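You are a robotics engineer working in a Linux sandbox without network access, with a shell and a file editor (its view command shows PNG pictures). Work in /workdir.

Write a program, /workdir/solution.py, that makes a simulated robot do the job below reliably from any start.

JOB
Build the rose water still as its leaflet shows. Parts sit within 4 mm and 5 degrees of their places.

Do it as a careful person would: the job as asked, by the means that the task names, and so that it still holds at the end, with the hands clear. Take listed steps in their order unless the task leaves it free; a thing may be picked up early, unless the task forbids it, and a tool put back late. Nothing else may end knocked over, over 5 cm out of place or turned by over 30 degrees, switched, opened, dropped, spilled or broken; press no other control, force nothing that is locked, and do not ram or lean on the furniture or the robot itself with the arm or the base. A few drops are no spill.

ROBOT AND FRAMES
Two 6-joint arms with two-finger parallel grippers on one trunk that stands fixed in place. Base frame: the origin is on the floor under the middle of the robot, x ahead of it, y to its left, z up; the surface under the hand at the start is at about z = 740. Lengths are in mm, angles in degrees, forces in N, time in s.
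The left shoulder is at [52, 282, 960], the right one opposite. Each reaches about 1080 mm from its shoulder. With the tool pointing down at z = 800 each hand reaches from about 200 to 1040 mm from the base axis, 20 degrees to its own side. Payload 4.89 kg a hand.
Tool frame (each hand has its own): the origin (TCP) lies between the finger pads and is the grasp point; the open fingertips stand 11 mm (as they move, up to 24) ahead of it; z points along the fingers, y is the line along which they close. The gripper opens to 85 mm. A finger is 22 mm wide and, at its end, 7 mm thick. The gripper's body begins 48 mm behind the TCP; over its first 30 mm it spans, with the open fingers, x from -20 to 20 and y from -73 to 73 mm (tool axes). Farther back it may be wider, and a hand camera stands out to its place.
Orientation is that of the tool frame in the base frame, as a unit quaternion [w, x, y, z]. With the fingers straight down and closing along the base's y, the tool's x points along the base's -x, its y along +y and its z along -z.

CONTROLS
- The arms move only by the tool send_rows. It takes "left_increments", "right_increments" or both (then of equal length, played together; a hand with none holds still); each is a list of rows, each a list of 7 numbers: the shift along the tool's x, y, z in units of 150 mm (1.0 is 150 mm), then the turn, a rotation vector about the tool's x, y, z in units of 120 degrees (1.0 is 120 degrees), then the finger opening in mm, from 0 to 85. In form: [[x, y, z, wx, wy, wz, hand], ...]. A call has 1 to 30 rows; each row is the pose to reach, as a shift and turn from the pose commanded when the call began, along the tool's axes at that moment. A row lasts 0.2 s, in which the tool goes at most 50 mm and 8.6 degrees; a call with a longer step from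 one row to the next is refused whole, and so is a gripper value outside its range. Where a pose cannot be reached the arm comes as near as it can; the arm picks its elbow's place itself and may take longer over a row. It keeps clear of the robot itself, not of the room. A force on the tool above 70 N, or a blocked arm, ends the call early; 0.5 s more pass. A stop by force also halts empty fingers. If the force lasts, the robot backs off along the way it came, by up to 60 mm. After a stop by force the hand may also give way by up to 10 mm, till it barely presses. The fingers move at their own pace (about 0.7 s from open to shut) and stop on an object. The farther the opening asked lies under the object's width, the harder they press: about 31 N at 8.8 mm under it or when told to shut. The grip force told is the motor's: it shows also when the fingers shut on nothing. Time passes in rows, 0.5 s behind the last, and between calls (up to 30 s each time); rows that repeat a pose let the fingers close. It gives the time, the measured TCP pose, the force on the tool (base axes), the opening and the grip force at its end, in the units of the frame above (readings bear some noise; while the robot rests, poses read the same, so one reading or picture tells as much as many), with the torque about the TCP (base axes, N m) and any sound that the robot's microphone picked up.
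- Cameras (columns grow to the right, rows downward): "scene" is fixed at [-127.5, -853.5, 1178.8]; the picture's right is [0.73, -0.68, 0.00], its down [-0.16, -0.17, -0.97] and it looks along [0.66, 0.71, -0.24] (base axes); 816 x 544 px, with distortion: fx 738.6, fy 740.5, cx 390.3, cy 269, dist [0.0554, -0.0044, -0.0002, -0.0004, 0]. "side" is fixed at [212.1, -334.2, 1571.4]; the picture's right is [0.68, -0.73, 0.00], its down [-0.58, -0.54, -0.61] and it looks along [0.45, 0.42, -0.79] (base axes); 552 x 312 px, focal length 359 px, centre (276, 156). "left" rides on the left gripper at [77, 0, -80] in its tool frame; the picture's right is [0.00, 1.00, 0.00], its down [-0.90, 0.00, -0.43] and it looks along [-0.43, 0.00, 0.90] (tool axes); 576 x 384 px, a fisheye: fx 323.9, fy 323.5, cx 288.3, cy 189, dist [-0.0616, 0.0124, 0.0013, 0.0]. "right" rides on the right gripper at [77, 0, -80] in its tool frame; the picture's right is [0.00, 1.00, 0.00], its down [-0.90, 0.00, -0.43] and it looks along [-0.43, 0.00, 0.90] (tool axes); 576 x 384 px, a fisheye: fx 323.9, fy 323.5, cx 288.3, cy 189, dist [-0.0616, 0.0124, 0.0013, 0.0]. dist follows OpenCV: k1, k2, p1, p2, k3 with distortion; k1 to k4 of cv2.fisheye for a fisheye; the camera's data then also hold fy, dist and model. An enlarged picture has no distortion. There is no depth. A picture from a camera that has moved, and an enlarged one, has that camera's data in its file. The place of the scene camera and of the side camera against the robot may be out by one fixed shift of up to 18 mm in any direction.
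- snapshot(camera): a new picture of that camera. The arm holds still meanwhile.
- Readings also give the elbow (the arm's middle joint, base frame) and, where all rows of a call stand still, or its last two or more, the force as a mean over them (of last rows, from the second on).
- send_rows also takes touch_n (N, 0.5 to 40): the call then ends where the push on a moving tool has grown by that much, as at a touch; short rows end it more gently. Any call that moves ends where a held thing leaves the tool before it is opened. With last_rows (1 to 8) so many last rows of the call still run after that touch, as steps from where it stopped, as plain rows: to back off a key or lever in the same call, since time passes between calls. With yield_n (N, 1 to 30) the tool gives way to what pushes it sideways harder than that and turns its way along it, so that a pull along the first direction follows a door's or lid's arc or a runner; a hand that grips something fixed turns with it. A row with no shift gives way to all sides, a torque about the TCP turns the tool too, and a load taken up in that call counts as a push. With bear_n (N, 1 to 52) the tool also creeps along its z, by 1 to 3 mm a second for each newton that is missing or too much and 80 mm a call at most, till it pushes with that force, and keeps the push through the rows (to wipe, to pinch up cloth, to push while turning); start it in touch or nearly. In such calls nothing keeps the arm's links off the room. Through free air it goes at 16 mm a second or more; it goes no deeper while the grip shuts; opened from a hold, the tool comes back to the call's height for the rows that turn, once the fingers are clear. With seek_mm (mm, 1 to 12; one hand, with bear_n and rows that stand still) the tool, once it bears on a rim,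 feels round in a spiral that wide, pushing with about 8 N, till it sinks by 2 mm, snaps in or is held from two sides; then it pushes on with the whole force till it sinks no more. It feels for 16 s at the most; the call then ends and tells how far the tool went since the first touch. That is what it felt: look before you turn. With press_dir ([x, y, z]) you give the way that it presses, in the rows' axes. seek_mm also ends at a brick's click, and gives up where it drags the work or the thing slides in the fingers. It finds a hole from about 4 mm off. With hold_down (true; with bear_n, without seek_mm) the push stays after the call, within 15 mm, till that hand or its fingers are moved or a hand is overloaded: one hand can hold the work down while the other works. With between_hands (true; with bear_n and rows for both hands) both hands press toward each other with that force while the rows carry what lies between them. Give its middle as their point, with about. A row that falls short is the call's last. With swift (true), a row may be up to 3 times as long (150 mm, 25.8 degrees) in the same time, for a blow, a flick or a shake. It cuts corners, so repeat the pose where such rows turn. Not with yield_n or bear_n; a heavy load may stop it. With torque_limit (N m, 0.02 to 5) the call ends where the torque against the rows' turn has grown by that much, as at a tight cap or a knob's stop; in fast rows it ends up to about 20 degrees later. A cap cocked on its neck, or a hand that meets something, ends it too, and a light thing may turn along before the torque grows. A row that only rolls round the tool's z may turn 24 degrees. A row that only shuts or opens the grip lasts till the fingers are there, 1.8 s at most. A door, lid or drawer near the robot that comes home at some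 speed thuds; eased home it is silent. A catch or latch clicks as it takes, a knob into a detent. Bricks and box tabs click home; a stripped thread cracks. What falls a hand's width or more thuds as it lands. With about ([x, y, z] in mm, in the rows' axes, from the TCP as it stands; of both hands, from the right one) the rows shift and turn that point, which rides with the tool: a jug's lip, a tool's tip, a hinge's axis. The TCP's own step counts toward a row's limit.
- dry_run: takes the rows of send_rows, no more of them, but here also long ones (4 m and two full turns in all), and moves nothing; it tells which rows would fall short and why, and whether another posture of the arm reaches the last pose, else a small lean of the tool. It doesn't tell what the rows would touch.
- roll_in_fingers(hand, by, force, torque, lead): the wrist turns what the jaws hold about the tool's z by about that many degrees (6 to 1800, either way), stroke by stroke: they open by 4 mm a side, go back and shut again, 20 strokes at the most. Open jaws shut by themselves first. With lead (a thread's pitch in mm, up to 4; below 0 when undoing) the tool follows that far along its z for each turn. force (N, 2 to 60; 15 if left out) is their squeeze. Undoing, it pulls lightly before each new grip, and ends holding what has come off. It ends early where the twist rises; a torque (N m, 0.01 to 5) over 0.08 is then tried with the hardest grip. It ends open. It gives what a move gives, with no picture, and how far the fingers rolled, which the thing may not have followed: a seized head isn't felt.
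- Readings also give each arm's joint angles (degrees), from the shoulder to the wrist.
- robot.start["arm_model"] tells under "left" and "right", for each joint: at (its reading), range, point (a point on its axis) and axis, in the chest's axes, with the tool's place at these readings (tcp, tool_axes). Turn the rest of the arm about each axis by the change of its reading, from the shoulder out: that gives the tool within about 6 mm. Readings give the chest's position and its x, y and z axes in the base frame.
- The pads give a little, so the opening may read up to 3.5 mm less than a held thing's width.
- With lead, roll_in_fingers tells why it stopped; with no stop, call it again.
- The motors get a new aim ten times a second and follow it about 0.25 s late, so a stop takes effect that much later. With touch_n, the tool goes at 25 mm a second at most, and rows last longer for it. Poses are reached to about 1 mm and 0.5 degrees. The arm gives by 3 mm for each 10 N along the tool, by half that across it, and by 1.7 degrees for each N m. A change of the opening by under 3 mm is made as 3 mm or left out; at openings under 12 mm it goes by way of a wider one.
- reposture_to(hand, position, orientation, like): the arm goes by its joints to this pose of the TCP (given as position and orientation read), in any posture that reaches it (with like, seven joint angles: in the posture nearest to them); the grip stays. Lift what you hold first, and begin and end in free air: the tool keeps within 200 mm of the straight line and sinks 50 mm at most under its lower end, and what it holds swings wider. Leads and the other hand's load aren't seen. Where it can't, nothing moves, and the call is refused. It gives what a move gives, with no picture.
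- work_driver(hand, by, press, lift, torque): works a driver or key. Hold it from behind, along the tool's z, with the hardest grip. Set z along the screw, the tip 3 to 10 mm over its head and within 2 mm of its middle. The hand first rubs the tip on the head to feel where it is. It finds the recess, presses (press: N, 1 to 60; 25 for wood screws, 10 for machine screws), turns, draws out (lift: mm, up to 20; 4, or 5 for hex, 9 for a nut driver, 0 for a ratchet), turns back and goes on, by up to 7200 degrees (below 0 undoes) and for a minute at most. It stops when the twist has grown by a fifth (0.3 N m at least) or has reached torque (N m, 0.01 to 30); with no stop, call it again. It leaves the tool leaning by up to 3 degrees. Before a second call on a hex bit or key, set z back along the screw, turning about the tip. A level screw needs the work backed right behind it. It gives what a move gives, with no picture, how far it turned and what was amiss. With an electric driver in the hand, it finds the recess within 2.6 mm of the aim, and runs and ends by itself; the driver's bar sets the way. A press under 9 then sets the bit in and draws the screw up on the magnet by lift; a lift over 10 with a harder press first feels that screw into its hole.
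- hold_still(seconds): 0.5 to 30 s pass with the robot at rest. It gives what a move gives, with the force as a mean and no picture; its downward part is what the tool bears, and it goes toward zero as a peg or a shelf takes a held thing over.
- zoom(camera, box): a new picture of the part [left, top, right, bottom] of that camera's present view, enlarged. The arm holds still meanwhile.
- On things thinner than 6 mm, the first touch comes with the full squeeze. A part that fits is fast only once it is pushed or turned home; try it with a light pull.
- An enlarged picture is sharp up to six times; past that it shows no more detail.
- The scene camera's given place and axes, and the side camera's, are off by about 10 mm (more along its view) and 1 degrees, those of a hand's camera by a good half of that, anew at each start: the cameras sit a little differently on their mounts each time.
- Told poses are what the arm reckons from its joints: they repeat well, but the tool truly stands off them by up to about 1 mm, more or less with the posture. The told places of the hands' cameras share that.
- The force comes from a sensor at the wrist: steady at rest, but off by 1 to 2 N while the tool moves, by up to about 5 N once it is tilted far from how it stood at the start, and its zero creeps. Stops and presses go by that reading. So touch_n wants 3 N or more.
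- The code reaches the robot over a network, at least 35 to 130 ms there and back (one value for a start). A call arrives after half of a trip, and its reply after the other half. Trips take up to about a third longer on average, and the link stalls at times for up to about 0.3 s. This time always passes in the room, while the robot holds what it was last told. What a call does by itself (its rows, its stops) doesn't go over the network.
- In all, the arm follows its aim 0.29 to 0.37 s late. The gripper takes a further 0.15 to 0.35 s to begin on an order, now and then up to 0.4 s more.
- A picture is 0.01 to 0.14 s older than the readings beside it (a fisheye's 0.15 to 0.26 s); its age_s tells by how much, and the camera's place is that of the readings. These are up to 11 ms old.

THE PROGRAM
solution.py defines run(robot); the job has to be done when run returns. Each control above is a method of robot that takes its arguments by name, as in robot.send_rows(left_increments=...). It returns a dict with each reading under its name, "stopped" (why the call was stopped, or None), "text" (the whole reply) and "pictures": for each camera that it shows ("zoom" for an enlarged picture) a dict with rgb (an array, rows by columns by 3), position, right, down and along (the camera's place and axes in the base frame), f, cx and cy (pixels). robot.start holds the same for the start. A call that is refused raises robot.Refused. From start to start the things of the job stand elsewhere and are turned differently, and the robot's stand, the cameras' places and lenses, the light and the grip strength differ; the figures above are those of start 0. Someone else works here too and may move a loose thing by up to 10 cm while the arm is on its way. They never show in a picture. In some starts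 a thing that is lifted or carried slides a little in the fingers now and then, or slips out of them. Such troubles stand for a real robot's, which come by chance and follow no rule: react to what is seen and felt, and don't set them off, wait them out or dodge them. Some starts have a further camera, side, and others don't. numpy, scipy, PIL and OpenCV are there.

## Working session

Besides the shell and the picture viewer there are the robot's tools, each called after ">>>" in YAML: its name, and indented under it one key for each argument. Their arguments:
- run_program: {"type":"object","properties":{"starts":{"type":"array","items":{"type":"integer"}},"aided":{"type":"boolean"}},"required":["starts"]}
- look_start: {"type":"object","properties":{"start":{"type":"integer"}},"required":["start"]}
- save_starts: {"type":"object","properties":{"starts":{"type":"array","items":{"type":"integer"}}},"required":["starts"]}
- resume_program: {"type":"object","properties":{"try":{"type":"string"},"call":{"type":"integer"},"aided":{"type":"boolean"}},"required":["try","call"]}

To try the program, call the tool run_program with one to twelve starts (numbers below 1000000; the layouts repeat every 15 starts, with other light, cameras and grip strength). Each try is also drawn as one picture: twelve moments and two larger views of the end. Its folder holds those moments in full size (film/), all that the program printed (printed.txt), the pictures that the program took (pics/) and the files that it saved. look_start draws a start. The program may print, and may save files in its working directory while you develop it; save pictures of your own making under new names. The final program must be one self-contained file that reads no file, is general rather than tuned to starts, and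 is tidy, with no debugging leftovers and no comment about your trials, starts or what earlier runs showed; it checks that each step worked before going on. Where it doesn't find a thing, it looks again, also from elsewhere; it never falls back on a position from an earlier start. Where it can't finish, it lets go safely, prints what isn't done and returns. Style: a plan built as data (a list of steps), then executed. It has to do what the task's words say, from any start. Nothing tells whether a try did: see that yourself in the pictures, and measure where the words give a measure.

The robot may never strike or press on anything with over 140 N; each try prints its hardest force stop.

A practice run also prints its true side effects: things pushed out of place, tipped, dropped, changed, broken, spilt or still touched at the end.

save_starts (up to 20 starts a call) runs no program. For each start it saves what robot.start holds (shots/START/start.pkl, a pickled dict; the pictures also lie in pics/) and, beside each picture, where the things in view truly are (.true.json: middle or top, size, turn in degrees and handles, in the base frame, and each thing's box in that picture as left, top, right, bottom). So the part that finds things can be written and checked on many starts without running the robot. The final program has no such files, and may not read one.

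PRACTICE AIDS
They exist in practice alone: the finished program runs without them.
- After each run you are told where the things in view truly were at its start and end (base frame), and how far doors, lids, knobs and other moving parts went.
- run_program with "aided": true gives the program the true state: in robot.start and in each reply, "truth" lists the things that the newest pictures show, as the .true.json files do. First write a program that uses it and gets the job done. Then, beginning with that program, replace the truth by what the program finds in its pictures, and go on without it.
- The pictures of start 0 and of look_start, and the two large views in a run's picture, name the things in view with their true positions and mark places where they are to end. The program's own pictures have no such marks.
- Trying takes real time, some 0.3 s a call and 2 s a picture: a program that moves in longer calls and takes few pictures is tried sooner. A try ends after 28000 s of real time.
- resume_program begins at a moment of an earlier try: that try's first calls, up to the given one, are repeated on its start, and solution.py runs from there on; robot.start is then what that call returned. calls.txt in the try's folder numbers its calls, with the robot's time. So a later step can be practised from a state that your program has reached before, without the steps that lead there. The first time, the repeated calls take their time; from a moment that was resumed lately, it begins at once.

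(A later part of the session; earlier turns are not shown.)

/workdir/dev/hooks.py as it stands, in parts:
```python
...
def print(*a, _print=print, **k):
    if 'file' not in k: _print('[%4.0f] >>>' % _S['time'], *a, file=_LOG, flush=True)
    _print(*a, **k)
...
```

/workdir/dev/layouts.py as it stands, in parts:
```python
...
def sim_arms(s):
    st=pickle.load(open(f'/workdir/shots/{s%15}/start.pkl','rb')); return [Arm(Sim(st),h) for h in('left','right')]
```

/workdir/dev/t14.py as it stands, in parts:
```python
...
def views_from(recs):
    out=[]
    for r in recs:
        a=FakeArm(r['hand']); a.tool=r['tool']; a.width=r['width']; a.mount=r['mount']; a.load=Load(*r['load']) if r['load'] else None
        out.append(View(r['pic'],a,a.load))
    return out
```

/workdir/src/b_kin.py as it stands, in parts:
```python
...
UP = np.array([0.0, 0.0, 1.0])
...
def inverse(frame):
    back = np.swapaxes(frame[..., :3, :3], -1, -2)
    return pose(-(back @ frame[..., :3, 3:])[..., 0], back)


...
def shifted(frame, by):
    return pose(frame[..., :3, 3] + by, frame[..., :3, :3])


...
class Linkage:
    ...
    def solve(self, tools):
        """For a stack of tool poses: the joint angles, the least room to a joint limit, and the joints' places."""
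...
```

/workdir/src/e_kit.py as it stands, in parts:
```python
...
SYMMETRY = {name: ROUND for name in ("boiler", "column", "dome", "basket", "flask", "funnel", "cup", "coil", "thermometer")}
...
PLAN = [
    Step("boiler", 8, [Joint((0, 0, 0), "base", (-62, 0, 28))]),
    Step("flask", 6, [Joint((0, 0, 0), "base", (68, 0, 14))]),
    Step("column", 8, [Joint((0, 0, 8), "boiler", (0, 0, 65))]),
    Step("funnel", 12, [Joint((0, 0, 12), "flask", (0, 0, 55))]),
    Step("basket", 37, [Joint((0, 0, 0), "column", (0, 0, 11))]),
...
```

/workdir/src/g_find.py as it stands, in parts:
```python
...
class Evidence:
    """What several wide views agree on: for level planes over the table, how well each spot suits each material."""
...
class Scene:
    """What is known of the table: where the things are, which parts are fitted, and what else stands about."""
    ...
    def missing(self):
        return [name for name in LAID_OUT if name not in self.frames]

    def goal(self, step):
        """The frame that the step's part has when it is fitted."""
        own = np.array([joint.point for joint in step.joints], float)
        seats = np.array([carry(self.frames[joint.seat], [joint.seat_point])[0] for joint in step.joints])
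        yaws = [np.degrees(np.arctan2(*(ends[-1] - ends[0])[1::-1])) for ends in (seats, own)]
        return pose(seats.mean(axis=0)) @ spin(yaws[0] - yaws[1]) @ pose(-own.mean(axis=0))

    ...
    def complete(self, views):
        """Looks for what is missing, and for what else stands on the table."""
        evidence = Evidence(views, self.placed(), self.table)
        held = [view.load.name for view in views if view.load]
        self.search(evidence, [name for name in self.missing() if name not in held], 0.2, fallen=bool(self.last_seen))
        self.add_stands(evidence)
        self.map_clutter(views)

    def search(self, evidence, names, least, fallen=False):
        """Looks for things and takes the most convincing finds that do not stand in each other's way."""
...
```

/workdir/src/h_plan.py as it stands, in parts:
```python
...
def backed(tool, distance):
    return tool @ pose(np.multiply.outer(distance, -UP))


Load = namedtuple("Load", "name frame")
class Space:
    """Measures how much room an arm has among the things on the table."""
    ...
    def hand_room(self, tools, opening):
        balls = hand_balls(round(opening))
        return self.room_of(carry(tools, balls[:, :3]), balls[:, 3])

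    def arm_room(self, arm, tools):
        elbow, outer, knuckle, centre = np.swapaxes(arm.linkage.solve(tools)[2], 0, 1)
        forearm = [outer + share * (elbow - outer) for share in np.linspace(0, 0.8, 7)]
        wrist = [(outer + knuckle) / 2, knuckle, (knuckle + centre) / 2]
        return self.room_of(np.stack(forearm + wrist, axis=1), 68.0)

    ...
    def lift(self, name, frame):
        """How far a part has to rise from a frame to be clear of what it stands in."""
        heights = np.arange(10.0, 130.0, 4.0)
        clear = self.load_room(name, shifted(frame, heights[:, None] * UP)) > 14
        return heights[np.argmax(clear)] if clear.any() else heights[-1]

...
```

```bash
cd /workdir && cat src/i_job.py; cat dev/hooks.py dev/build.sh dev/ed.py dev/sumr.sh dev/t14.py dev/common.py
```

```text
# ---------------------------------------------------------------------------------------------------- the job

TRIES = 7
SURVEY_HEIGHT = 1090.0
# Where the left hand looks from (x, y, yaw, lean); the right hand mirrors it.
STATIONS = [(480, 420, 0, 0), (760, 440, 10, 0), (700, 150, 90, 0), (560, 250, -10, 25), (720, 330, -90, 0),
            (780, 110, -10, 0), (470, 100, 0, -5)]
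MORE_STATIONS = [(420, 260, 20, -15), (600, 500, 60, 0), (880, 420, 10, 15), (880, 200, -10, 15), (620, 20, 45, 0),
                 (600, 300, -50, 0)]
PAD_BOX = [168, 144, 408, 384]
LEAST_SUPPORT = {"flask": 0.2, "thermometer": 0.2}
# The push at which a part is taken to bear, the most that the grip passes on, and the push that sends a tight part home.
TOUCH_FORCE, GRIP_FORCE, HOME_FORCE = 8.0, 16.0, 48.0


class Setback(Exception):
    """Something did not go as planned."""


def expect(condition, complaint):
    if not condition:
        raise Setback(complaint)


def gap(first, second):
    """The distance and the angle between two poses."""
    step = inverse(first) @ second
    return np.linalg.norm(step[:3, 3]), np.linalg.norm(turn_vector(step[:3, :3]))


class Job:
    def __init__(self, robot):
        self.robot, self.scene = robot, Scene()
        self.arms = [Arm(robot, hand) for hand in ("left", "right")]
        self.cameras = {arm: Camera(robot.start["pictures"][arm.hand], arm) for arm in self.arms}

    # ------------------------------------------------------------------------------------------------ moving

    def move(self, arm, goal):
        if max(gap(arm.aim, goal)) > 0.4:
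            tools = Space(self.scene).route(arm, goal, arm.load)
            expect(tools is not None, f"no free way for the {arm.hand} hand")
            arrived = arm.follow(tools, Arm.STEADY if arm.load else Arm.FAST)
            self.check_hold(arm)
            expect(arrived, f"the {arm.hand} hand was stopped on its way")

    def park(self, arm):
        self.move(arm, downward(450, 650 * arm.linkage.side, 1100))

    def travel(self, arm, goal):
        for other in self.arms:
            if other is not arm:
                self.park(other)
        self.move(arm, goal)

    def hover(self, arm, tool):
        """The pose, back along the fingers, from which the hand comes to a tool pose."""
        tools = backed(tool, HOVERS)
        fine = (arm.linkage.solve(tools)[1] > 1) & (Space(self.scene).arm_room(arm, tools) > 2)
        return tools[np.argmax(fine) if fine.any() else -1]

    def check_hold(self, arm):
        if arm.load and arm.width < arm.opening + 2:
            name, arm.load = arm.load.name, None
            raise Setback(f"the {name} slipped out of the fingers")

    # ------------------------------------------------------------------------------------------------ looking

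    def wide_view(self, arm):
        return View(self.robot.snapshot(camera=arm.hand)["pictures"][arm.hand], arm, arm.load)

    def close_view(self, arm, things):
        """An enlarged picture that holds the (shape, frame) things."""
        arm.rest()
        camera = self.cameras[arm].at(arm.tool)
        at = camera.project(np.vstack([carry(frame, shape.points[::7]) for shape, frame in things]))
        at = np.clip(at, 0, camera.size)
        size = np.clip(np.ptp(at, axis=0).max() + 50, 96, camera.size.min())
        corner = np.clip((at.min(axis=0) + at.max(axis=0) - size) / 2, 0, camera.size - size)
        box = [int(edge) for edge in (*corner, *(corner + size))]
        return View(self.robot.zoom(camera=arm.hand, box=box)["pictures"]["zoom"], arm)

    def tour(self, arm, stations):
        views = []
        for x, y, yaw, lean in stations:
            tool = downward(x, y * arm.linkage.side, SURVEY_HEIGHT, yaw * arm.linkage.side, lean)
            if arm.linkage.follows(tool[None]) and Space(self.scene).room(arm, tool[None], arm.load)[0] > 20:
                self.travel(arm, tool)
                views.append(self.wide_view(arm))
        return views

    def survey(self):
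        """Finds the kit, and with it how the cameras sit on the hands."""
        scene, wide, pads = self.scene, [], []
        for arm in self.arms:
            arm.glide(shifted(arm.aim, max(SURVEY_HEIGHT - arm.aim[2, 3], 0) * UP))
        for arm in self.arms:
            wide += self.tour(arm, STATIONS)
            for opening in (50, 20):
                arm.set_opening(opening)
                pads.append(View(self.robot.zoom(camera=arm.hand, box=PAD_BOX)["pictures"]["zoom"], arm))
            arm.set_opening(85)
            calibrate_on_pads(arm, [view for view in wide + pads if view.arm is arm])
        for names, least in (["base"], 0.12), (LAID_OUT, 0.3):
            scene.search(Evidence(wide, [], scene.table), [name for name in scene.missing() if name in names], least)
            scene.calibrate(self.arms, wide)
        scene.complete(wide)

    def look_around(self, name, near):
        """Looks over the table from more and more places till a thing is found."""
        views = []
        arms = [arm for arm in self.arms if arm.load] or sorted(self.arms, key=lambda arm: -arm.linkage.side * near[1])
        for stations, arm in itertools.product((STATIONS, MORE_STATIONS), arms):
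            if not arm.load:
                arm.set_opening(85)
            views += self.tour(arm, stations)
            self.scene.review(views)
            self.scene.complete(views)
            if name in self.scene.frames:
                return
        raise Setback(f"the {name} is nowhere to be seen")

    def sight_part(self, arm, name, shift):
        """Takes a close look at a loose part and notes exactly where it is."""
        shape, frame = SHAPES[name], self.scene.frames[name]
        view = self.close_view(arm, [(shape, frame)])
        spreads = [loose_spread(name, frame, size, size) for size in (1.5, shift)]
        found = best_fit(shape, frame, [view], self.scene.placed(name), spreads)
        if found.support < LEAST_SUPPORT.get(name, 0.28):
            self.scene.forget(name)
            raise Setback(f"the {name} is not where it was seen")
        self.scene.frames[name] = found.frame

    def sight_load(self, arm, view):
        """Notes how the held part sits in the fingers."""
        name, frame = arm.load.name, view.tool @ arm.load.frame
        pads = backed(view.tool, PAD_DEPTH - fingertip(arm.width))
        spreads = (0.8, 0.3, 0.8, 0.4, 1, 0.4), (2, 0.4, 2.5, 1.5, 4, 1), (4, 0.5, 5, 3, 12, 2)
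        found = best_fit(SHAPES[name], frame, [view], self.scene.placed(), spreads, pads)
        arm.load = Load(name, inverse(view.tool) @ found.frame)

    def sight_seats(self, arm, step, view):
        """Notes exactly where the still and the step's seats are."""
        scene, held = self.scene, [(SHAPES[arm.load.name], view.tool @ arm.load.frame)]
        found = best_fit(SHAPES["base"], scene.frames["base"], [view], scene.placed("base", *scene.fitted) + held,
                         [(1, 1, 0, 0, 0, 0.4), (5, 5, 0, 0, 0, 3)], riders=scene.riders())
        if found.support < 0.25:
            scene.forget("base")
            raise Setback("the still is not where it was seen")
        scene.move_still(found.frame)
        for seat in {joint.seat for joint in step.joints} - {"base"}:
            scene.frames[seat] = fit(SHAPES[seat], scene.frames[seat], [view], scene.placed(seat) + held,
                                     (0.7, 0.7, 0, 0, 0, 0)).frame

    def vantage(self, arm, step, hover):
        """The pose near the hover from which the camera sees most of the step's seats."""
        scene = self.scene
        offsets = np.array(list(itertools.product((0, -25, 25, -50, 50), (0, -25, 25, -50, 50), (0, 20))), float)
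        tools = shifted(hover, offsets)
        fine = (arm.linkage.solve(tools)[1] > 1) & (Space(scene).room(arm, tools, arm.load) > 10)
        fine[0] = True
        counts = np.ones((len(tools), len(step.joints)))
        for i, (j, joint) in itertools.product(np.flatnonzero(fine), enumerate(step.joints)):
            frame = scene.frames[joint.seat]
            points = self.cameras[arm].at(tools[i]).outline(SHAPES[joint.seat], frame, scene.placed(joint.seat))[0]
            counts[i, j] += np.sum(np.linalg.norm(points - carry(frame, [joint.seat_point]), axis=1) < 55)
        scores = (counts / counts.max(axis=0)).min(axis=1) - np.linalg.norm(offsets, axis=1) / 200
        return tools[np.argmax(np.where(fine, scores, -np.inf))]

    # ------------------------------------------------------------------------------------------------ handling

    def pick(self, name, move):
        arm, scene, hold = move.arm, self.scene, move.turn @ move.grip.tool
        planned = scene.frames[name] @ hold
        arm.set_opening(reaching(move.grip))
        self.travel(arm, self.hover(arm, planned))
        self.sight_part(arm, name, 6)
        expect(max(gap(planned, scene.frames[name] @ hold)) < 8, f"the {name} has moved")
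        above = self.hover(arm, scene.frames[name] @ hold)
        try:
            expect(arm.glide(above) and arm.feel(scene.frames[name] @ hold), f"the hand met something by the {name}")
            self.sight_part(arm, name, 4)
            distance, angle = gap(arm.aim, scene.frames[name] @ hold)
            if distance > 1 or angle > 1.5:
                expect(arm.feel(scene.frames[name] @ hold), f"the hand met something by the {name}")
            arm.set_opening(move.grip.width - 10)
            expect(-4 < arm.width - move.grip.width < 2.5, f"the fingers did not close on the {name} as they should")
        except Setback:
            arm.set_opening(reaching(move.grip))
            arm.glide(above, Arm.SLOW)
            raise
        frame = scene.frames.pop(name)
        scene.last_seen[name], arm.load = frame, Load(name, inverse(hold))
        lifted = arm.glide(shifted(arm.aim, Space(scene).lift(name, frame) * UP), Arm.SLOW)
        self.check_hold(arm)
        expect(lifted, f"the {name} does not come free")

    def orient(self, arm, goal):
        """The turn of the held part, among those that look the same, that suits the arm best at a goal."""
        name, grip = arm.load.name, Grip(inverse(arm.load.frame), arm.width, 0)
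        best = options(Space(self.scene), [arm], name, goal, [grip], releasing)[0]
        expect(np.isfinite(best.cost), f"the {name} cannot be put in its place as it is held")
        return best.turn

    def lower(self, arm, frame, slack):
        """Lowers the held part into a frame till it bears, and tells how far above the frame it stopped."""
        tool = frame @ inverse(arm.load.frame)
        arm.feel(shifted(tool, -slack * UP), 2.0, TOUCH_FORCE)
        arm.let_off()
        self.check_hold(arm)
        return arm.tool[2, 3] - tool[2, 3]

    def release(self, arm, frame):
        name, arm.load = arm.load.name, None
        self.scene.frames[name] = frame
        arm.set_opening(arm.width + 11)
        arm.glide(self.hover(arm, arm.aim), Arm.SLOW)

    def put_down(self, arm, target):
        """Puts the held part down on the table."""
        frame = target @ self.orient(arm, target)
        self.travel(arm, shifted(frame, 30 * UP) @ inverse(arm.load.frame))
        self.sight_load(arm, self.close_view(arm, [(SHAPES[arm.load.name], arm.tool @ arm.load.frame)]))
        self.lower(arm, frame, 10)
        self.release(arm, frame)

    def insert(self, arm, step):
        """Fits the held part to the still."""
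        scene, name = self.scene, step.part
        about = self.orient(arm, scene.goal(step))
        lift = Space(scene).lift(name, scene.goal(step) @ about) * UP

        def hover():
            return shifted(scene.goal(step) @ about, lift) @ inverse(arm.load.frame)

        for _ in range(3):
            before = hover()
            self.travel(arm, self.vantage(arm, step, before))
            view = self.close_view(arm, [(SHAPES[name], arm.tool @ arm.load.frame), (SHAPES[name], scene.goal(step))])
            self.sight_load(arm, view)
            self.sight_seats(arm, step, view)
            if max(gap(before, hover())) < 4:
                break
        self.move(arm, hover())
        arm.rest()
        short = self.lower(arm, scene.goal(step) @ about, 4)
        if short > max(step.depth - 3, 2.5):
            arm.glide(hover(), Arm.SLOW)
            raise Setback(f"the {name} did not enter its seat")
        home = arm.tool[2, 3] - short
        if short > 1.5:
            arm.press(home, GRIP_FORCE)
        short = arm.tool[2, 3] - home
        self.release(arm, scene.goal(step) @ about)
        if short > 1.5:
            self.push_home(arm, name, short)
        self.confirm(arm, step)

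    def push_home(self, arm, name, short):
        """Presses with the fingertips on the top of a part that stands short of its place."""
        start, axes = arm.aim, arm.aim[:3, :3]
        arm.set_opening(GRIPS[name][0].width - 11)
        top = carry(self.scene.frames[name], [SHAPES[name].points[:, 2].max() * UP])[0]
        corner = (-6 * np.clip(axes[2, 0] / 0.1, -1, 1), 0, fingertip(arm.opening) - 5)
        tool = pose(top + 5 * UP - axes @ corner, axes)
        above = shifted(tool, (short + 8) * UP)
        expect(arm.feel(above), f"the hand met something by the {name}")
        arm.feel(shifted(tool, -4 * UP), 2.0, TOUCH_FORCE)
        arm.press(tool[2, 3] - 4, HOME_FORCE)
        arm.glide(above, Arm.SLOW)
        arm.glide(start, Arm.SLOW)

    def confirm(self, arm, step):
        """Looks whether the step's part sits in its place."""
        scene, name = self.scene, step.part
        shape, frame = SHAPES[name], scene.frames[name]
        view = self.close_view(arm, [(shape, frame)])
        found = best_fit(shape, frame, [view], scene.placed(name), [(0.7, 0.7, 0.7, 0.5, 0.5, 0), (2, 2, 3, 4, 4, 0)])
        if found.support < LEAST_SUPPORT.get(name, 0.28) - 0.05:
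            scene.forget(name)
            raise Setback(f"the {name} is not in its place")
        scene.fitted.append(name)

    def carry_out(self, step):
        scene, name = self.scene, step.part
        holder = next((arm for arm in self.arms if arm.load), None)
        for thing in ["base"] if holder else ["base", name]:
            if thing not in scene.frames:
                self.look_around(thing, scene.last_seen.get(thing, np.eye(4))[:3, 3])
        if not holder:
            move = plan_move(scene, self.arms, name, scene.goal(step))
            expect(np.isfinite(move.cost), f"the {name} cannot be reached")
            self.pick(name, move)
            holder = move.arm
            if move.target is not None:
                return self.put_down(holder, move.target)
        self.insert(holder, step)

    def withdraw(self):
        """Puts down what the hands still hold and takes them out of the way."""
        for arm in self.arms:
            try:
                if arm.load:
                    self.put_down(arm, resting_places(Space(self.scene), arm.load.name)[0])
                self.park(arm)
            except Setback as setback:
                print(f"While withdrawing: {setback}.")

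    def build(self, plan):
        self.survey()
        tries = Counter()
        while True:
            step = next((step for step in plan if step.part not in self.scene.fitted), None)
            if step is None or tries[step.part] >= TRIES:
                return
            tries[step.part] += 1
            try:
                self.carry_out(step)
            except Setback as setback:
                print(f"Setback: {setback}.")


def run(robot):
    job = Job(robot)
    try:
        job.build(PLAN)
    except (Setback, robot.Refused) as trouble:
        print(f"Cannot go on: {trouble}.")
    job.withdraw()
    left = [step.part for step in PLAN if step.part not in job.scene.fitted]
    print(f"Not fitted: {', '.join(left)}." if left else "The still is built.")


# ======================================================================== development hooks (not in the final file)
import pickle as _pk, time as _tm, traceback as _tb
_S = dict(job=None, truth={}, n=0, t0=_tm.time(), log=[], time=0.0)
np.set_printoptions(suppress=True, precision=1, linewidth=200)
_LOG = open('log.txt', 'w')
def _say(*a): print('[%4.0f]' % _S['time'], *a, flush=True, file=_LOG)
def print(*a, _print=print, **k):
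    if 'file' not in k: _print('[%4.0f] >>>' % _S['time'], *a, file=_LOG, flush=True)
    _print(*a, **k)
class _Robot:
    def __init__(s, r): s.r = r; s.start = r.start; s.Refused = r.Refused; s.take(r.start); s.calls = 0
    def take(s, d):
        _S['time'] = d.get('time', _S['time'])
        if d.get('truth'):
            old = dict(_S['truth']); _S['truth'].update(true_frames(d['truth'])); _S['raw'] = {**_S.get('raw', {}), **{t['name']: t for t in d['truth']}}
    def __getattr__(s, k):
        f = getattr(s.r, k)
        def g(**kw):
            d = f(**kw); s.take(d); s.calls += 1
            if d.get('stopped') and 'touch_n' not in kw: _say('   STOPPED', k, d['stopped'], 'call', s.calls)
            if d.get('sound') or d.get('sounds'): _say('   SOUND', d.get('sound') or d.get('sounds'))
            _S['last'] = d
            return d
        return g
def _err(name, frame):
    t = _S.get('raw', {}).get({v: k for k, v in TRUE_NAMES.items()}.get(name))
    if not t: return ''
    return 'err %s' % (carry(frame, [SHAPES[name].middle])[0] - t['centre'])
def _name(shape): return next((k for k, v in SHAPES.items() if v is shape), '?')
def _draw(view, things, others):
    im = view.rgb.copy()
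    for shape, frame in things:
        P, T = view.outline(shape, frame, [p for p in list(things) + list(others) if p[0] is not shape])
        for u in view.project(P): cv2.circle(im, tuple(np.round(u * 16).astype(int)), 14, (0, 255, 0), -1, cv2.LINE_AA, 4)
    return im
def best_fit(shape, frame, views, others, spreads, pivot=None, riders=(), _orig=best_fit):
    fits = []
    global fit
    f0 = fit
    def spy(*a, **k): fits.append(f0(*a, **k)); return fits[-1]
    fit = spy
    try: found = _orig(shape, frame, views, others, spreads, pivot, riders)
    finally: fit = f0
    name = _name(shape); _S['n'] += 1; mid = [shape.middle]
    import sys; who = sys._getframe(1).f_code.co_name
    _say('   fit%03d %-11s %-6s sup %s n%d d%s a%.1f %s' % (_S['n'], who, name[:6], '/'.join('%.2f%s' % (f.support, '*' * (f is found)) for f in fits), found.count,
         (carry(found.frame, mid) - carry(frame, mid))[0], gap(frame, found.frame)[1], _err(name, found.frame)))
    ch = found.frame @ inverse(frame)
    cv2.imwrite('fit%03d_%s.jpg' % (_S['n'], name), _draw(views[0], [(shape, found.frame)] + [(s, ch @ f) for s, f in riders], others)[..., ::-1])
    _S['log'].append(dict(n=_S['n'], who=who, name=name, frame=frame, views=[v._rec for v in views], others=[(_name(s), f) for s, f in others], spreads=spreads, pivot=pivot,
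                          riders=[(_name(s), f) for s, f in riders], found=tuple(found), truth=_S.get('raw')))
    return found
def _vinit(self, picture, arm, load=None, _orig=View.__init__):
    _orig(self, picture, arm, load)
    self._rec = dict(pic={k: v for k, v in picture.items()}, tool=arm.tool, width=arm.width, hand=arm.hand, mount=arm.mount, load=tuple(load) if load else None)
View.__init__ = _vinit
def _note(self, name, q, finds):
    rival = max([a for a, n, f in finds if n == name and np.linalg.norm(f[:3, 3] - self.frames[name][:3, 3]) > 12] + [0])
    _say('   found %s %.2f/%.2f at %s %s' % (name, q, rival, self.frames[name][:3, 3], _err(name, self.frames[name])))
Scene.note = _note
def _wrap(cls, name, before=None, after=None):
    f = getattr(cls, name)
    def g(self, *a, **k):
        if before: before(self, *a, **k)
        r = f(self, *a, **k)
        if after: after(self, r, *a, **k)
        return r
    setattr(cls, name, g)
_wrap(Job, 'pick', lambda j, n, m: _say('PICK', n, m.arm.hand, 'cost %.1f' % m.cost, 'tilt %.0f' % angle_between((j.scene.frames[n] @ m.turn @ m.grip.tool)[:3, 2], -UP), 'call', j.robot.calls, 'real %.0f' % (_tm.time() - _S['t0'])),
      lambda j, r, n, m: _say('   held width %.1f force' % m.arm.width, m.arm.force))
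_wrap(Job, 'lower', None, lambda j, r, arm, *a: _say('   lower: %.1f above, force' % r, arm.force, 'call', j.robot.calls))
def _play(a, r, tools, rest, **k):
    import sys
    if sys._getframe(2).f_code.co_name == 'press': _S['press'].append('%.1f:%.0f(%.0f)' % (a.tool[2, 3] - _S['floor'], a.force[2], np.hypot(*a.force[:2])))
_wrap(Arm, 'play', None, _play)
_wrap(Arm, 'press', lambda a, h, f: _S.update(press=[], floor=h), lambda a, r, *x: _say('   press', *_S['press'], 'force', a.force))
def _send(a, r, tools):
    if not r:
        e = inverse(tools[-1]) @ a.tool
        _say('   SHORT', a.hand, 'rows', len(tools), e[:3, 3], turn_vector(e[:3, :3]), 'at', a.tool[:3, 3], 'joints', a.reading[a.hand + '_joint angles'], 'model', a.linkage.solve(tools[-1:])[0][0], 'call', a.robot.calls, '|', _S['played'][:300].replace('\n', ' '))
_wrap(Arm, 'send', None, _send)
_wrap(Arm, 'play', None, lambda a, *x, **k: _S.update(played=a.reading['text']))
_wrap(Job, 'look_around', lambda j, n, *a: _say('LOOK AROUND', n, 'call', j.robot.calls))
_wrap(Job, 'survey', None, lambda j, r: _say('surveyed: table %.1f missing' % j.scene.table, j.scene.missing(), 'clutter', len(j.scene.clutter)))
_wrap(Scene, 'complete', lambda s, views: _S['log'].append(dict(who='complete', views=[v._rec for v in views], scene=copy.deepcopy(s.__dict__), truth=_S.get('raw'))))
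def run(robot, _orig=run):
    try: _orig(_Robot(robot))
    except Exception: _tb.print_exc(); print(_tb.format_exc())
    _say('end real %.0f' % (_tm.time() - _S['t0']))
    _pk.dump(_S['log'], open('log.pkl', 'wb'))
#!/bin/bash
cd /workdir
cat src/*.py > solution.py
if [ "$1" != final ]; then (echo; cat dev/truth.py dev/hooks.py) >> solution.py; fi
python3 -c "import ast;ast.parse(open('solution.py').read())" && wc -l solution.py
def sub(path, old, new):
    s=open(path).read(); assert s.count(old)==1,(path,old,s.count(old)); open(path,'w').write(s.replace(old,new))
def span(path, start, end, new):
    s=open(path).read(); assert s.count(start)==1,(path,start,s.count(start)); a=s.index(start); b=s.index(end,a) if end else len(s); open(path,'w').write(s[:a]+new+s[b:])
#!/bin/bash
# usage: sumr.sh run pattern width
cd /workdir; for d in $(ls -d runs/$1_start* | sort -t t -k3 -n); do echo "== ${d#*start}"; grep -E "${2:->>>|STOPPED|SOUND|SHORT|Trace}" $d/log.txt | cut -c1-${3:-150} | uniq -f2 | head -${4:-14}; done
exec(open('dev/common.py').read())
def views_from(recs):
    out=[]
    for r in recs:
        a=FakeArm(r['hand']); a.tool=r['tool']; a.width=r['width']; a.mount=r['mount']; a.load=Load(*r['load']) if r['load'] else None
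        out.append(View(r['pic'],a,a.load))
    return out
import pickle,json,glob,sys,time,os
for _f in sorted(glob.glob('/workdir/src/*.py')): exec(compile(open(_f).read(),_f,'exec'))
np.set_printoptions(suppress=True,precision=2,linewidth=200)
sys.path.insert(0,'/workdir/dev')
from mont import mont
exec(open('/workdir/dev/truth.py').read())
def truth_of(start):
    T={}
    for f in glob.glob(f'/workdir/shots/{start%15}/pics/*.true.json'):
        for t in json.load(open(f))['things']: T[t['name']]=t
    return true_frames(T.values())
def draw(view,placed,scale=1,others=()):
    im=cv2.resize(view.rgb,None,fx=scale,fy=scale,interpolation=cv2.INTER_CUBIC)
    for shape,frame in placed:
        P,T=view.outline(shape,frame,[p for p in list(placed)+list(others) if p[0] is not shape])
        for u in view.project(P):
            cv2.circle(im,tuple(np.round(((u+.5)*scale-.5)*16).astype(int)),12,(0,255,0),-1,cv2.LINE_AA,4)
    return im
class FakeArm:
    def __init__(s,hand): s.hand=hand; s.mount=np.eye(4)
def views_of(path,key='full',arms=None,keep=lambda l:True):
    L=pickle.load(open(path,'rb')); arms=arms or {h:FakeArm(h) for h in('left','right')}; out=[]
    for l in L:
        if not keep(l) or l.get(key) is None: continue
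        a=arms[l['hand']]; a.tool=l['tool']; a.width=min(l.get('width',85),85); v=View(l[key],a); v.log=l; out.append(v)
    return arms,out
```

View /workdir/start0/pics/000_scene.png

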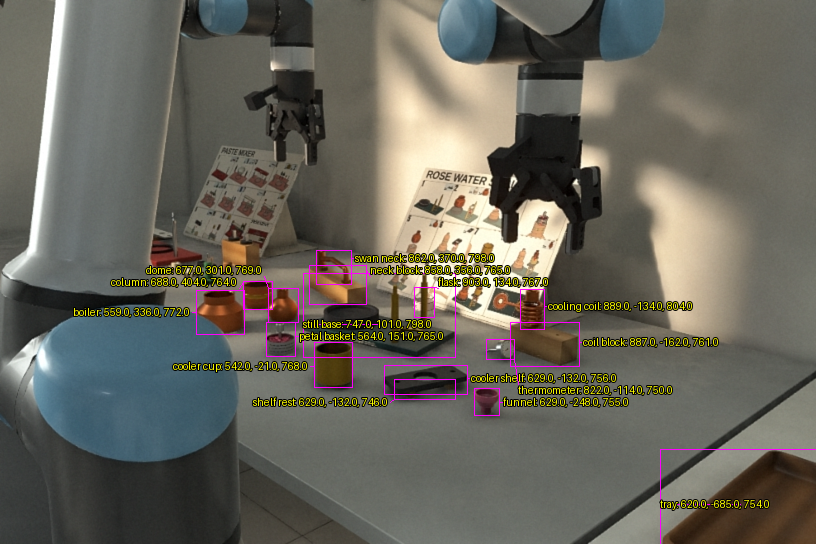

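```bash
cd /workdir; ls runs/013_start18 | head -80 | tr '\n' ' '; echo; cut -c1-230 runs/013_start18/log.txt | tail -50; cat dev/truth.py dev/layouts.py
```

```text
calls.txt film film.png fit001_boiler.jpg fit002_boiler.jpg fit003_boiler.jpg fit004_base.jpg fit005_boiler.jpg fit006_flask.jpg fit007_flask.jpg fit008_flask.jpg fit009_base.jpg fit010_flask.jpg fit011_base.jpg fit012_flask.jpg fit013_column.jpg fit014_column.jpg fit015_column.jpg fit016_base.jpg fit017_column.jpg fit018_funnel.jpg fit019_funnel.jpg fit020_funnel.jpg fit021_base.jpg fit022_funnel.jpg fit023_basket.jpg fit024_basket.jpg fit025_basket.jpg fit026_base.jpg fit027_basket.jpg fit028_dome.jpg fit029_dome.jpg fit030_dome.jpg fit031_base.jpg fit032_dome.jpg fit033_shelf.jpg fit034_shelf.jpg fit035_shelf.jpg fit036_base.jpg fit037_shelf.jpg fit038_base.jpg fit039_shelf.jpg log.pkl log.txt pics printed.txt solution.py 
[ 222]    fit013 sight_part  column sup 0.53*/0.53 n227 d[ 0.1 -0.3  0. ] a0.0 err [-0.4  0.8 -1.3]
[ 232]    fit014 sight_part  column sup 0.45*/0.45 n218 d[0.  0.1 0. ] a0.0 err [-0.3  1.  -1.3]
[ 236]    held width 56.9 force [ 0.3  0.  -1.4]
[ 242]    fit015 sight_load  column sup 0.62*/0.63/0.64 n214 d[-0.2  0.2  0.7] a0.1 err [-0.2  0.8 -0.6]
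[ 242]    fit016 sight_seats base   sup 0.52*/0.53 n645 d[-0.2 -0.8  0. ] a0.1 err [ 0.3  1.  -0.3]
[ 250]    lower: 0.7 above, force [ 0.7 -0.1  0.7] call 107
[ 257]    fit017 confirm     column sup 0.62/0.66* n227 d[-1.2  0.2  1.6] a1.4 err [-0.7  1.   0.3]
[ 257] PICK funnel left cost 0.5 tilt 15 call 111 real 781
[ 264]    fit018 sight_part  funnel sup 0.68*/0.68 n125 d[ 0.5 -0.   0. ] a0.0 err [ 0.1  0.9 -1.3]
[ 273]    fit019 sight_part  funnel sup 0.62*/0.62 n135 d[0.5 0.1 0. ] a0.0 err [ 0.7  0.9 -1.3]
[ 278]    held width 33.7 force [-0.9 -0.4 -1. ]
[ 284]    fit020 sight_load  funnel sup 0.70/0.74*/0.73 n122 d[-1.   0.6  0.9] a0.4 err [-0.2  1.5 -0.6]
[ 284]    fit021 sight_seats base   sup 0.41*/0.37 n446 d[1.1 0.5 0. ] a0.2 err [ 1.4  1.5 -0.3]
[ 292]    lower: 1.0 above, force [-1.  -1.   1.1] call 127
[ 299]    fit022 confirm     funnel sup 0.77*/0.78 n123 d[-0.1 -0.3  0.4] a0.2 err [ 0.4  1.5 -0.9]
[ 299] PICK basket left cost 1.0 tilt 0 call 131 real 829
[ 307]    fit023 sight_part  basket sup 0.74*/0.74 n179 d[-0.6 -0.9  0. ] a0.0 err [-0.3  0.7 -1.3]
[ 315]    fit024 sight_part  basket sup 0.67*/0.67 n149 d[ 0.1 -0.1  0. ] a0.0 err [-0.2  0.6 -1.3]
[ 320]    held width 13.7 force [ 0.2  0.1 -1.2]
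[ 328]    fit025 sight_load  basket sup 0.75*/0.77/0.77 n132 d[-0.7  0.   0.4] a0.3 err [ 0.1  1.3 -1.1]
[ 328]    fit026 sight_seats base   sup 0.62*/0.62 n543 d[-1.5 -0.3  0. ] a0.1 err [-0.   1.2 -0.3]
[ 338]    lower: 0.4 above, force [-0.1  0.2  0.7] call 148
[ 344]    fit027 confirm     basket sup 0.81/0.86* n131 d[-0.1  0.5  1.5] a0.1 err [0.1 1.5 0.2]
[ 344] PICK dome left cost 0.5 tilt 15 call 152 real 881
[ 352]    fit028 sight_part  dome   sup 0.67*/0.67 n162 d[ 0.2 -0.   0. ] a0.0 err [-0.4  0.7 -1.3]
[ 361]    fit029 sight_part  dome   sup 0.54*/0.54 n163 d[0.1 0.  0. ] a0.0 err [-0.2  0.7 -1.3]
[ 365]    held width 22.9 force [-1.1  0.  -0.9]
[ 372]    fit030 sight_load  dome   sup 0.72*/0.73/0.73 n146 d[-0.4  0.4  0.8] a0.2 err [ 0.   1.6 -1.2]
[ 372]    fit031 sight_seats base   sup 0.56*/0.56 n943 d[0.3 0.4 0. ] a0.1 err [ 0.3  1.6 -0.3]
[ 382]    lower: 0.5 above, force [-1.  -0.2  0.1] call 169
[ 389]    fit032 confirm     dome   sup 0.71*/0.74 n156 d[0.3 0.1 0.6] a0.1 err [-0.2  1.4 -0.8]
[ 389] PICK shelf right cost 2.0 tilt 15 call 173 real 943
[ 404]    fit033 sight_part  shelf  sup 0.79*/0.79 n148 d[ 0.9 -0.7  0. ] a0.1 err [ 1.  -0.7 -1.3]
[ 413]    fit034 sight_part  shelf  sup 0.73*/0.74 n148 d[-0.2 -0.   0. ] a0.0 err [ 0.8 -0.8 -1.3]
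[ 417]    held width 54.0 force [-1.3  0.  -0.5]
[ 426]    fit035 sight_load  shelf  sup 0.29/0.68*/0.69 n143 d[-0.2  0.3 -4.6] a2.0 err [ 0.7 -0.2 -0.7]
[ 426]    fit036 sight_seats base   sup 0.50*/0.51 n914 d[ 0.3 -1.4  0. ] a0.0 err [ 0.6  0.2 -0.3]
[ 430]    fit037 sight_load  shelf  sup 0.69*/0.68/0.69 n143 d[-0.1  0.  -0.2] a0.1 err [ 0.8  0.2 -1. ]
[ 430]    fit038 sight_seats base   sup 0.52*/0.51 n817 d[-0. -0.  0.] a0.0 err [ 0.6  0.2 -0.3]
[ 430] >>> Setback: no free way for the right hand.
[ 430] >>> Setback: the shelf cannot be put in its place as it is held.
[ 430] >>> Setback: the shelf cannot be put in its place as it is held.
[ 430] >>> Setback: the shelf cannot be put in its place as it is held.
[ 430] >>> Setback: the shelf cannot be put in its place as it is held.
[ 430] >>> Setback: the shelf cannot be put in its place as it is held.
[ 430] >>> Setback: the shelf cannot be put in its place as it is held.
[ 438]    fit039 sight_load  shelf  sup 0.76*/0.76/0.76 n138 d[0.3 0.1 0.2] a0.1 err [-0.3  0.1 -1.2]
[ 442]    lower: 1.3 above, force [ 0.2 -1.1  1.7] call 198
[ 452] >>> Not fitted: shelf, cup, coil, neck, thermometer.
[ 452] end real 1014
TRUE_NAMES={'still base':'base','boiler':'boiler','column':'column','petal basket':'basket','dome':'dome','flask':'flask','funnel':'funnel','cooler shelf':'shelf','cooler cup':'cup','cooling coil':'coil','thermometer':'thermometer','swan neck':'neck','shelf rest':'shelf rest','neck block':'neck block','coil block':'coil block','still leaflet':'leaflet'}
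def true_frames(things):
    out={}
    for t in things:
        n=TRUE_NAMES.get(t['name'])
        if not n: continue
        R=turn(t['yaw']*UP); c=np.array(t['centre'],float)
        if n=='thermometer':
            R=R@turn([t['tilt'],0,0]); out[n]=pose(c-R@[0,0,26],R)
        elif n=='neck': out[n]=pose(c-[0,0,8],R)
        else: out[n]=pose([c[0],c[1],t['foot_top_z'][0]],R)
    return out
# true layouts for offline planning; leaflet poses from surveys
LEAF={0:(1045,123,-91.7),1:(902,-111,-93.8),6:(1053,-17,-87.2),7:(1145,134,-92.5),9:(1027,46,-90.5),10:(1155,68,-87.3)}
if os.path.exists('/workdir/dev/leaf.json'): LEAF.update({int(k):v for k,v in json.load(open('/workdir/dev/leaf.json')).items()})
def layout(s):
    sc=Scene(); T=truth_of(s)
    if 'neck' in T: T['neck block']=T['neck']@pose((15,0,-50))
    if s%15 in LEAF: x,y,a=LEAF[s%15]; T['leaflet']=pose((x,y,740))@spin(a)
    sc.frames=T; return sc
class Sim:
    def __init__(s,st): s.start=st
def sim_arms(s):
    st=pickle.load(open(f'/workdir/shots/{s%15}/start.pkl','rb')); return [Arm(Sim(st),h) for h in('left','right')]
```

View /workdir/runs/013_start18/fit038_base.jpg

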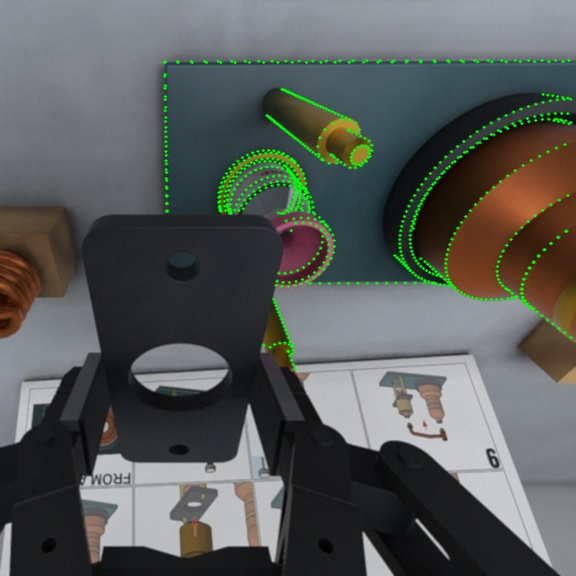

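```bash
cd /workdir && cat > dev/t15.py <<'E'
exec(open('dev/t14.py').read())
L=pickle.load(open('runs/013_start18/log.pkl','rb'))
r=[l for l in L if l.get('n')==38][0]
print([n for n,f in r['others']],[n for n,f in r['riders']])
v=r['views'][0]; held=[f for n,f in r['others'] if n=='shelf'][0]
print(np.round(inverse(v['tool'])@held,2)); print(np.round(v['tool'],2)); print(r['frame'])
c=[l for l in L if l['who']=='complete'][0]
print(len(c['scene']['clutter']))
E
python3 dev/t15.py; python3 - <<'E'
import json
print(open('/workdir/runs/013_start18/printed.txt').read()[-1500:])
E
```

```text
['cup', 'neck', 'coil', 'thermometer', 'leaflet', 'neck block', 'shelf rest', 'coil block', 'shelf'] ['boiler', 'flask', 'column', 'funnel', 'basket', 'dome']
[[ 0.    0.97 -0.22  2.47]
 [ 1.   -0.   -0.    0.37]
 [-0.   -0.22 -0.97 22.37]
 [ 0.    0.    0.    1.  ]]
[[ -0.97  -0.03   0.23 900.1 ]
 [ -0.03   1.     0.01  20.7 ]
 [ -0.23   0.    -0.97 891.3 ]
 [  0.     0.     0.     1.  ]]
[[  0.03   1.     0.   875.63]
 [ -1.     0.03  -0.   139.23]
 [ -0.    -0.     1.   738.66]
 [  0.     0.     0.     1.  ]]
0
Setback: the flask did not enter its seat.
Setback: no free way for the right hand.
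Setback: the shelf cannot be put in its place as it is held.
Setback: the shelf cannot be put in its place as it is held.
Setback: the shelf cannot be put in its place as it is held.
Setback: the shelf cannot be put in its place as it is held.
Setback: the shelf cannot be put in its place as it is held.
Setback: the shelf cannot be put in its place as it is held.
Not fitted: shelf, cup, coil, neck, thermometer.
```

```bash
cd /workdir && cat > dev/t15.py <<'E'
exec(open('dev/t14.py').read()); exec(open('dev/layouts.py').read())
L=pickle.load(open('runs/013_start18/log.pkl','rb'))
r=[l for l in L if l.get('n')==38][0]
v=r['views'][0]; held=[f for n,f in r['others'] if n=='shelf'][0]
sc=Scene(); sc.table=738.7; sc.frames={n:f for n,f in r['others']+r['riders'] if n!='shelf'}; sc.frames['base']=r['frame']
arm=sim_arms(18)[1]; arm.aim=v['tool']; arm.opening=44; load=Load('shelf',inverse(v['tool'])@held)
sp=Space(sc); goal=sc.goal(PLAN[6]); lift=sp.lift('shelf',goal); print('lift',lift, sc.frames['leaflet'][:3,3])
for about in SYMMETRY['shelf']:
    t=goal@about@inverse(load.frame)
    ends=np.stack([t,backed(t,50),shifted(t,(lift+5)*UP),backed(t,100)])
    print(t[:3,3],t[:3,2]); print(arm.linkage.solve(ends)[:2], sp.hand_room(ends,65), sp.arm_room(arm,ends))
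E
python3 dev/t15.py
```

```text
lift 30.0 [1139.39   97.51  738.66]
[880.51  71.72 861.01] [-0.22 -0.01 -0.97]
(array([[  21.78,   80.02,    0.  ,   67.85,   85.65, -160.61],
       [  21.56,   77.17,    0.  ,   64.99,   85.69, -160.83],
       [  21.78,   77.87,    0.  ,   65.7 ,   85.65, -160.61],
       [  21.35,   74.44,    0.  ,   62.24,   85.74, -161.03]]), array([-16., -16., -16., -16.])) [24.92 25.   25.   25.  ] [25. 25. 25. 25.]
[875.35  70.81 861.01] [ 0.22  0.01 -0.97]
(array([[ 24.21,  72.47,  19.26, 103.71,  94.86,  21.77],
       [ 24.48,  68.53,  20.11, 100.59,  94.92,  22.04],
       [ 24.21,  72.75,  13.57,  98.3 ,  94.86,  21.77],
       [ 24.76,  65.83,  18.36,  96.12,  94.98,  22.32]]), array([ 3.26,  4.11, -2.43,  2.36])) [24.7 25.  25.  25. ] [25. 25. 25. 25.]
```

```bash
cd /workdir && cat > dev/t16.py <<'E'
exec(open('dev/t14.py').read())
import resource
def mem(t): print(t,'%.0f MB'%(resource.getrusage(resource.RUSAGE_SELF).ru_maxrss/1024),'%.1f s'%time.process_time())
mem('import')
L=pickle.load(open('runs/013_start18/log.pkl','rb'))
c=[l for l in L if l['who']=='complete'][0]; del L
mem('load')
views=views_from(c['views']); mem('views %d'%len(views))
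sc=Scene()
sc.search(Evidence(views,[],sc.table),['base'],0.12); mem('base')
sc.search(Evidence(views,[],sc.table),sc.missing(),0.3); mem('rest')
sc.complete(views); mem('complete'); print(sc.missing(),len(sc.clutter))
E
python3 dev/t16.py; ls -la runs/013_start16 runs/013_start21; tail -3 runs/013_start16/calls.txt; cat runs/013_start16/printed.txt | tail -5; dmesg 2>/dev/null | tail -5; cat /sys/fs/cgroup/memory.events 2>/dev/null
```

```text
import 102 MB 0.8 s
load 139 MB 0.9 s
views 14 244 MB 1.3 s
base 399 MB 6.4 s
rest 429 MB 22.9 s
complete 523 MB 35.1 s
['column', 'basket'] 11292
runs/013_start16:
total 1472
drwxr-xr-x  4 agent agent    4096 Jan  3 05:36 .
drwxr-xr-x 41 agent agent    4096 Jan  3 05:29 ..
-rw-r--r--  1 agent agent     794 Jan  1  1970 calls.txt
drwxr-xr-x  2 agent agent    4096 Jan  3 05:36 film
-rw-r--r--  1 agent agent 1390852 Jan  1  1970 film.png
-rw-r--r--  1 agent agent      72 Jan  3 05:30 log.txt
drwxr-xr-x  2 agent agent    4096 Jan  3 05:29 pics
-rw-r--r--  1 agent agent       0 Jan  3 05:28 printed.txt
-rw-r--r--  1 agent agent   86406 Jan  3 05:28 solution.py

runs/013_start21:
total 1428
drwxr-xr-x  4 agent agent    4096 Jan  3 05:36 .
drwxr-xr-x 41 agent agent    4096 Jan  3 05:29 ..
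-rw-r--r--  1 agent agent     792 Jan  1  1970 calls.txt
drwxr-xr-x  2 agent agent    4096 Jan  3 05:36 film
-rw-r--r--  1 agent agent 1345050 Jan  1  1970 film.png
-rw-r--r--  1 agent agent    1012 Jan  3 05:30 log.txt
drwxr-xr-x  2 agent agent    4096 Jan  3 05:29 pics
-rw-r--r--  1 agent agent       0 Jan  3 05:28 printed.txt
-rw-r--r--  1 agent agent   86406 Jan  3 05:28 solution.py
40 73.5 s send_rows
41 73.6 s zoom
42 76.2 s send_rows
```

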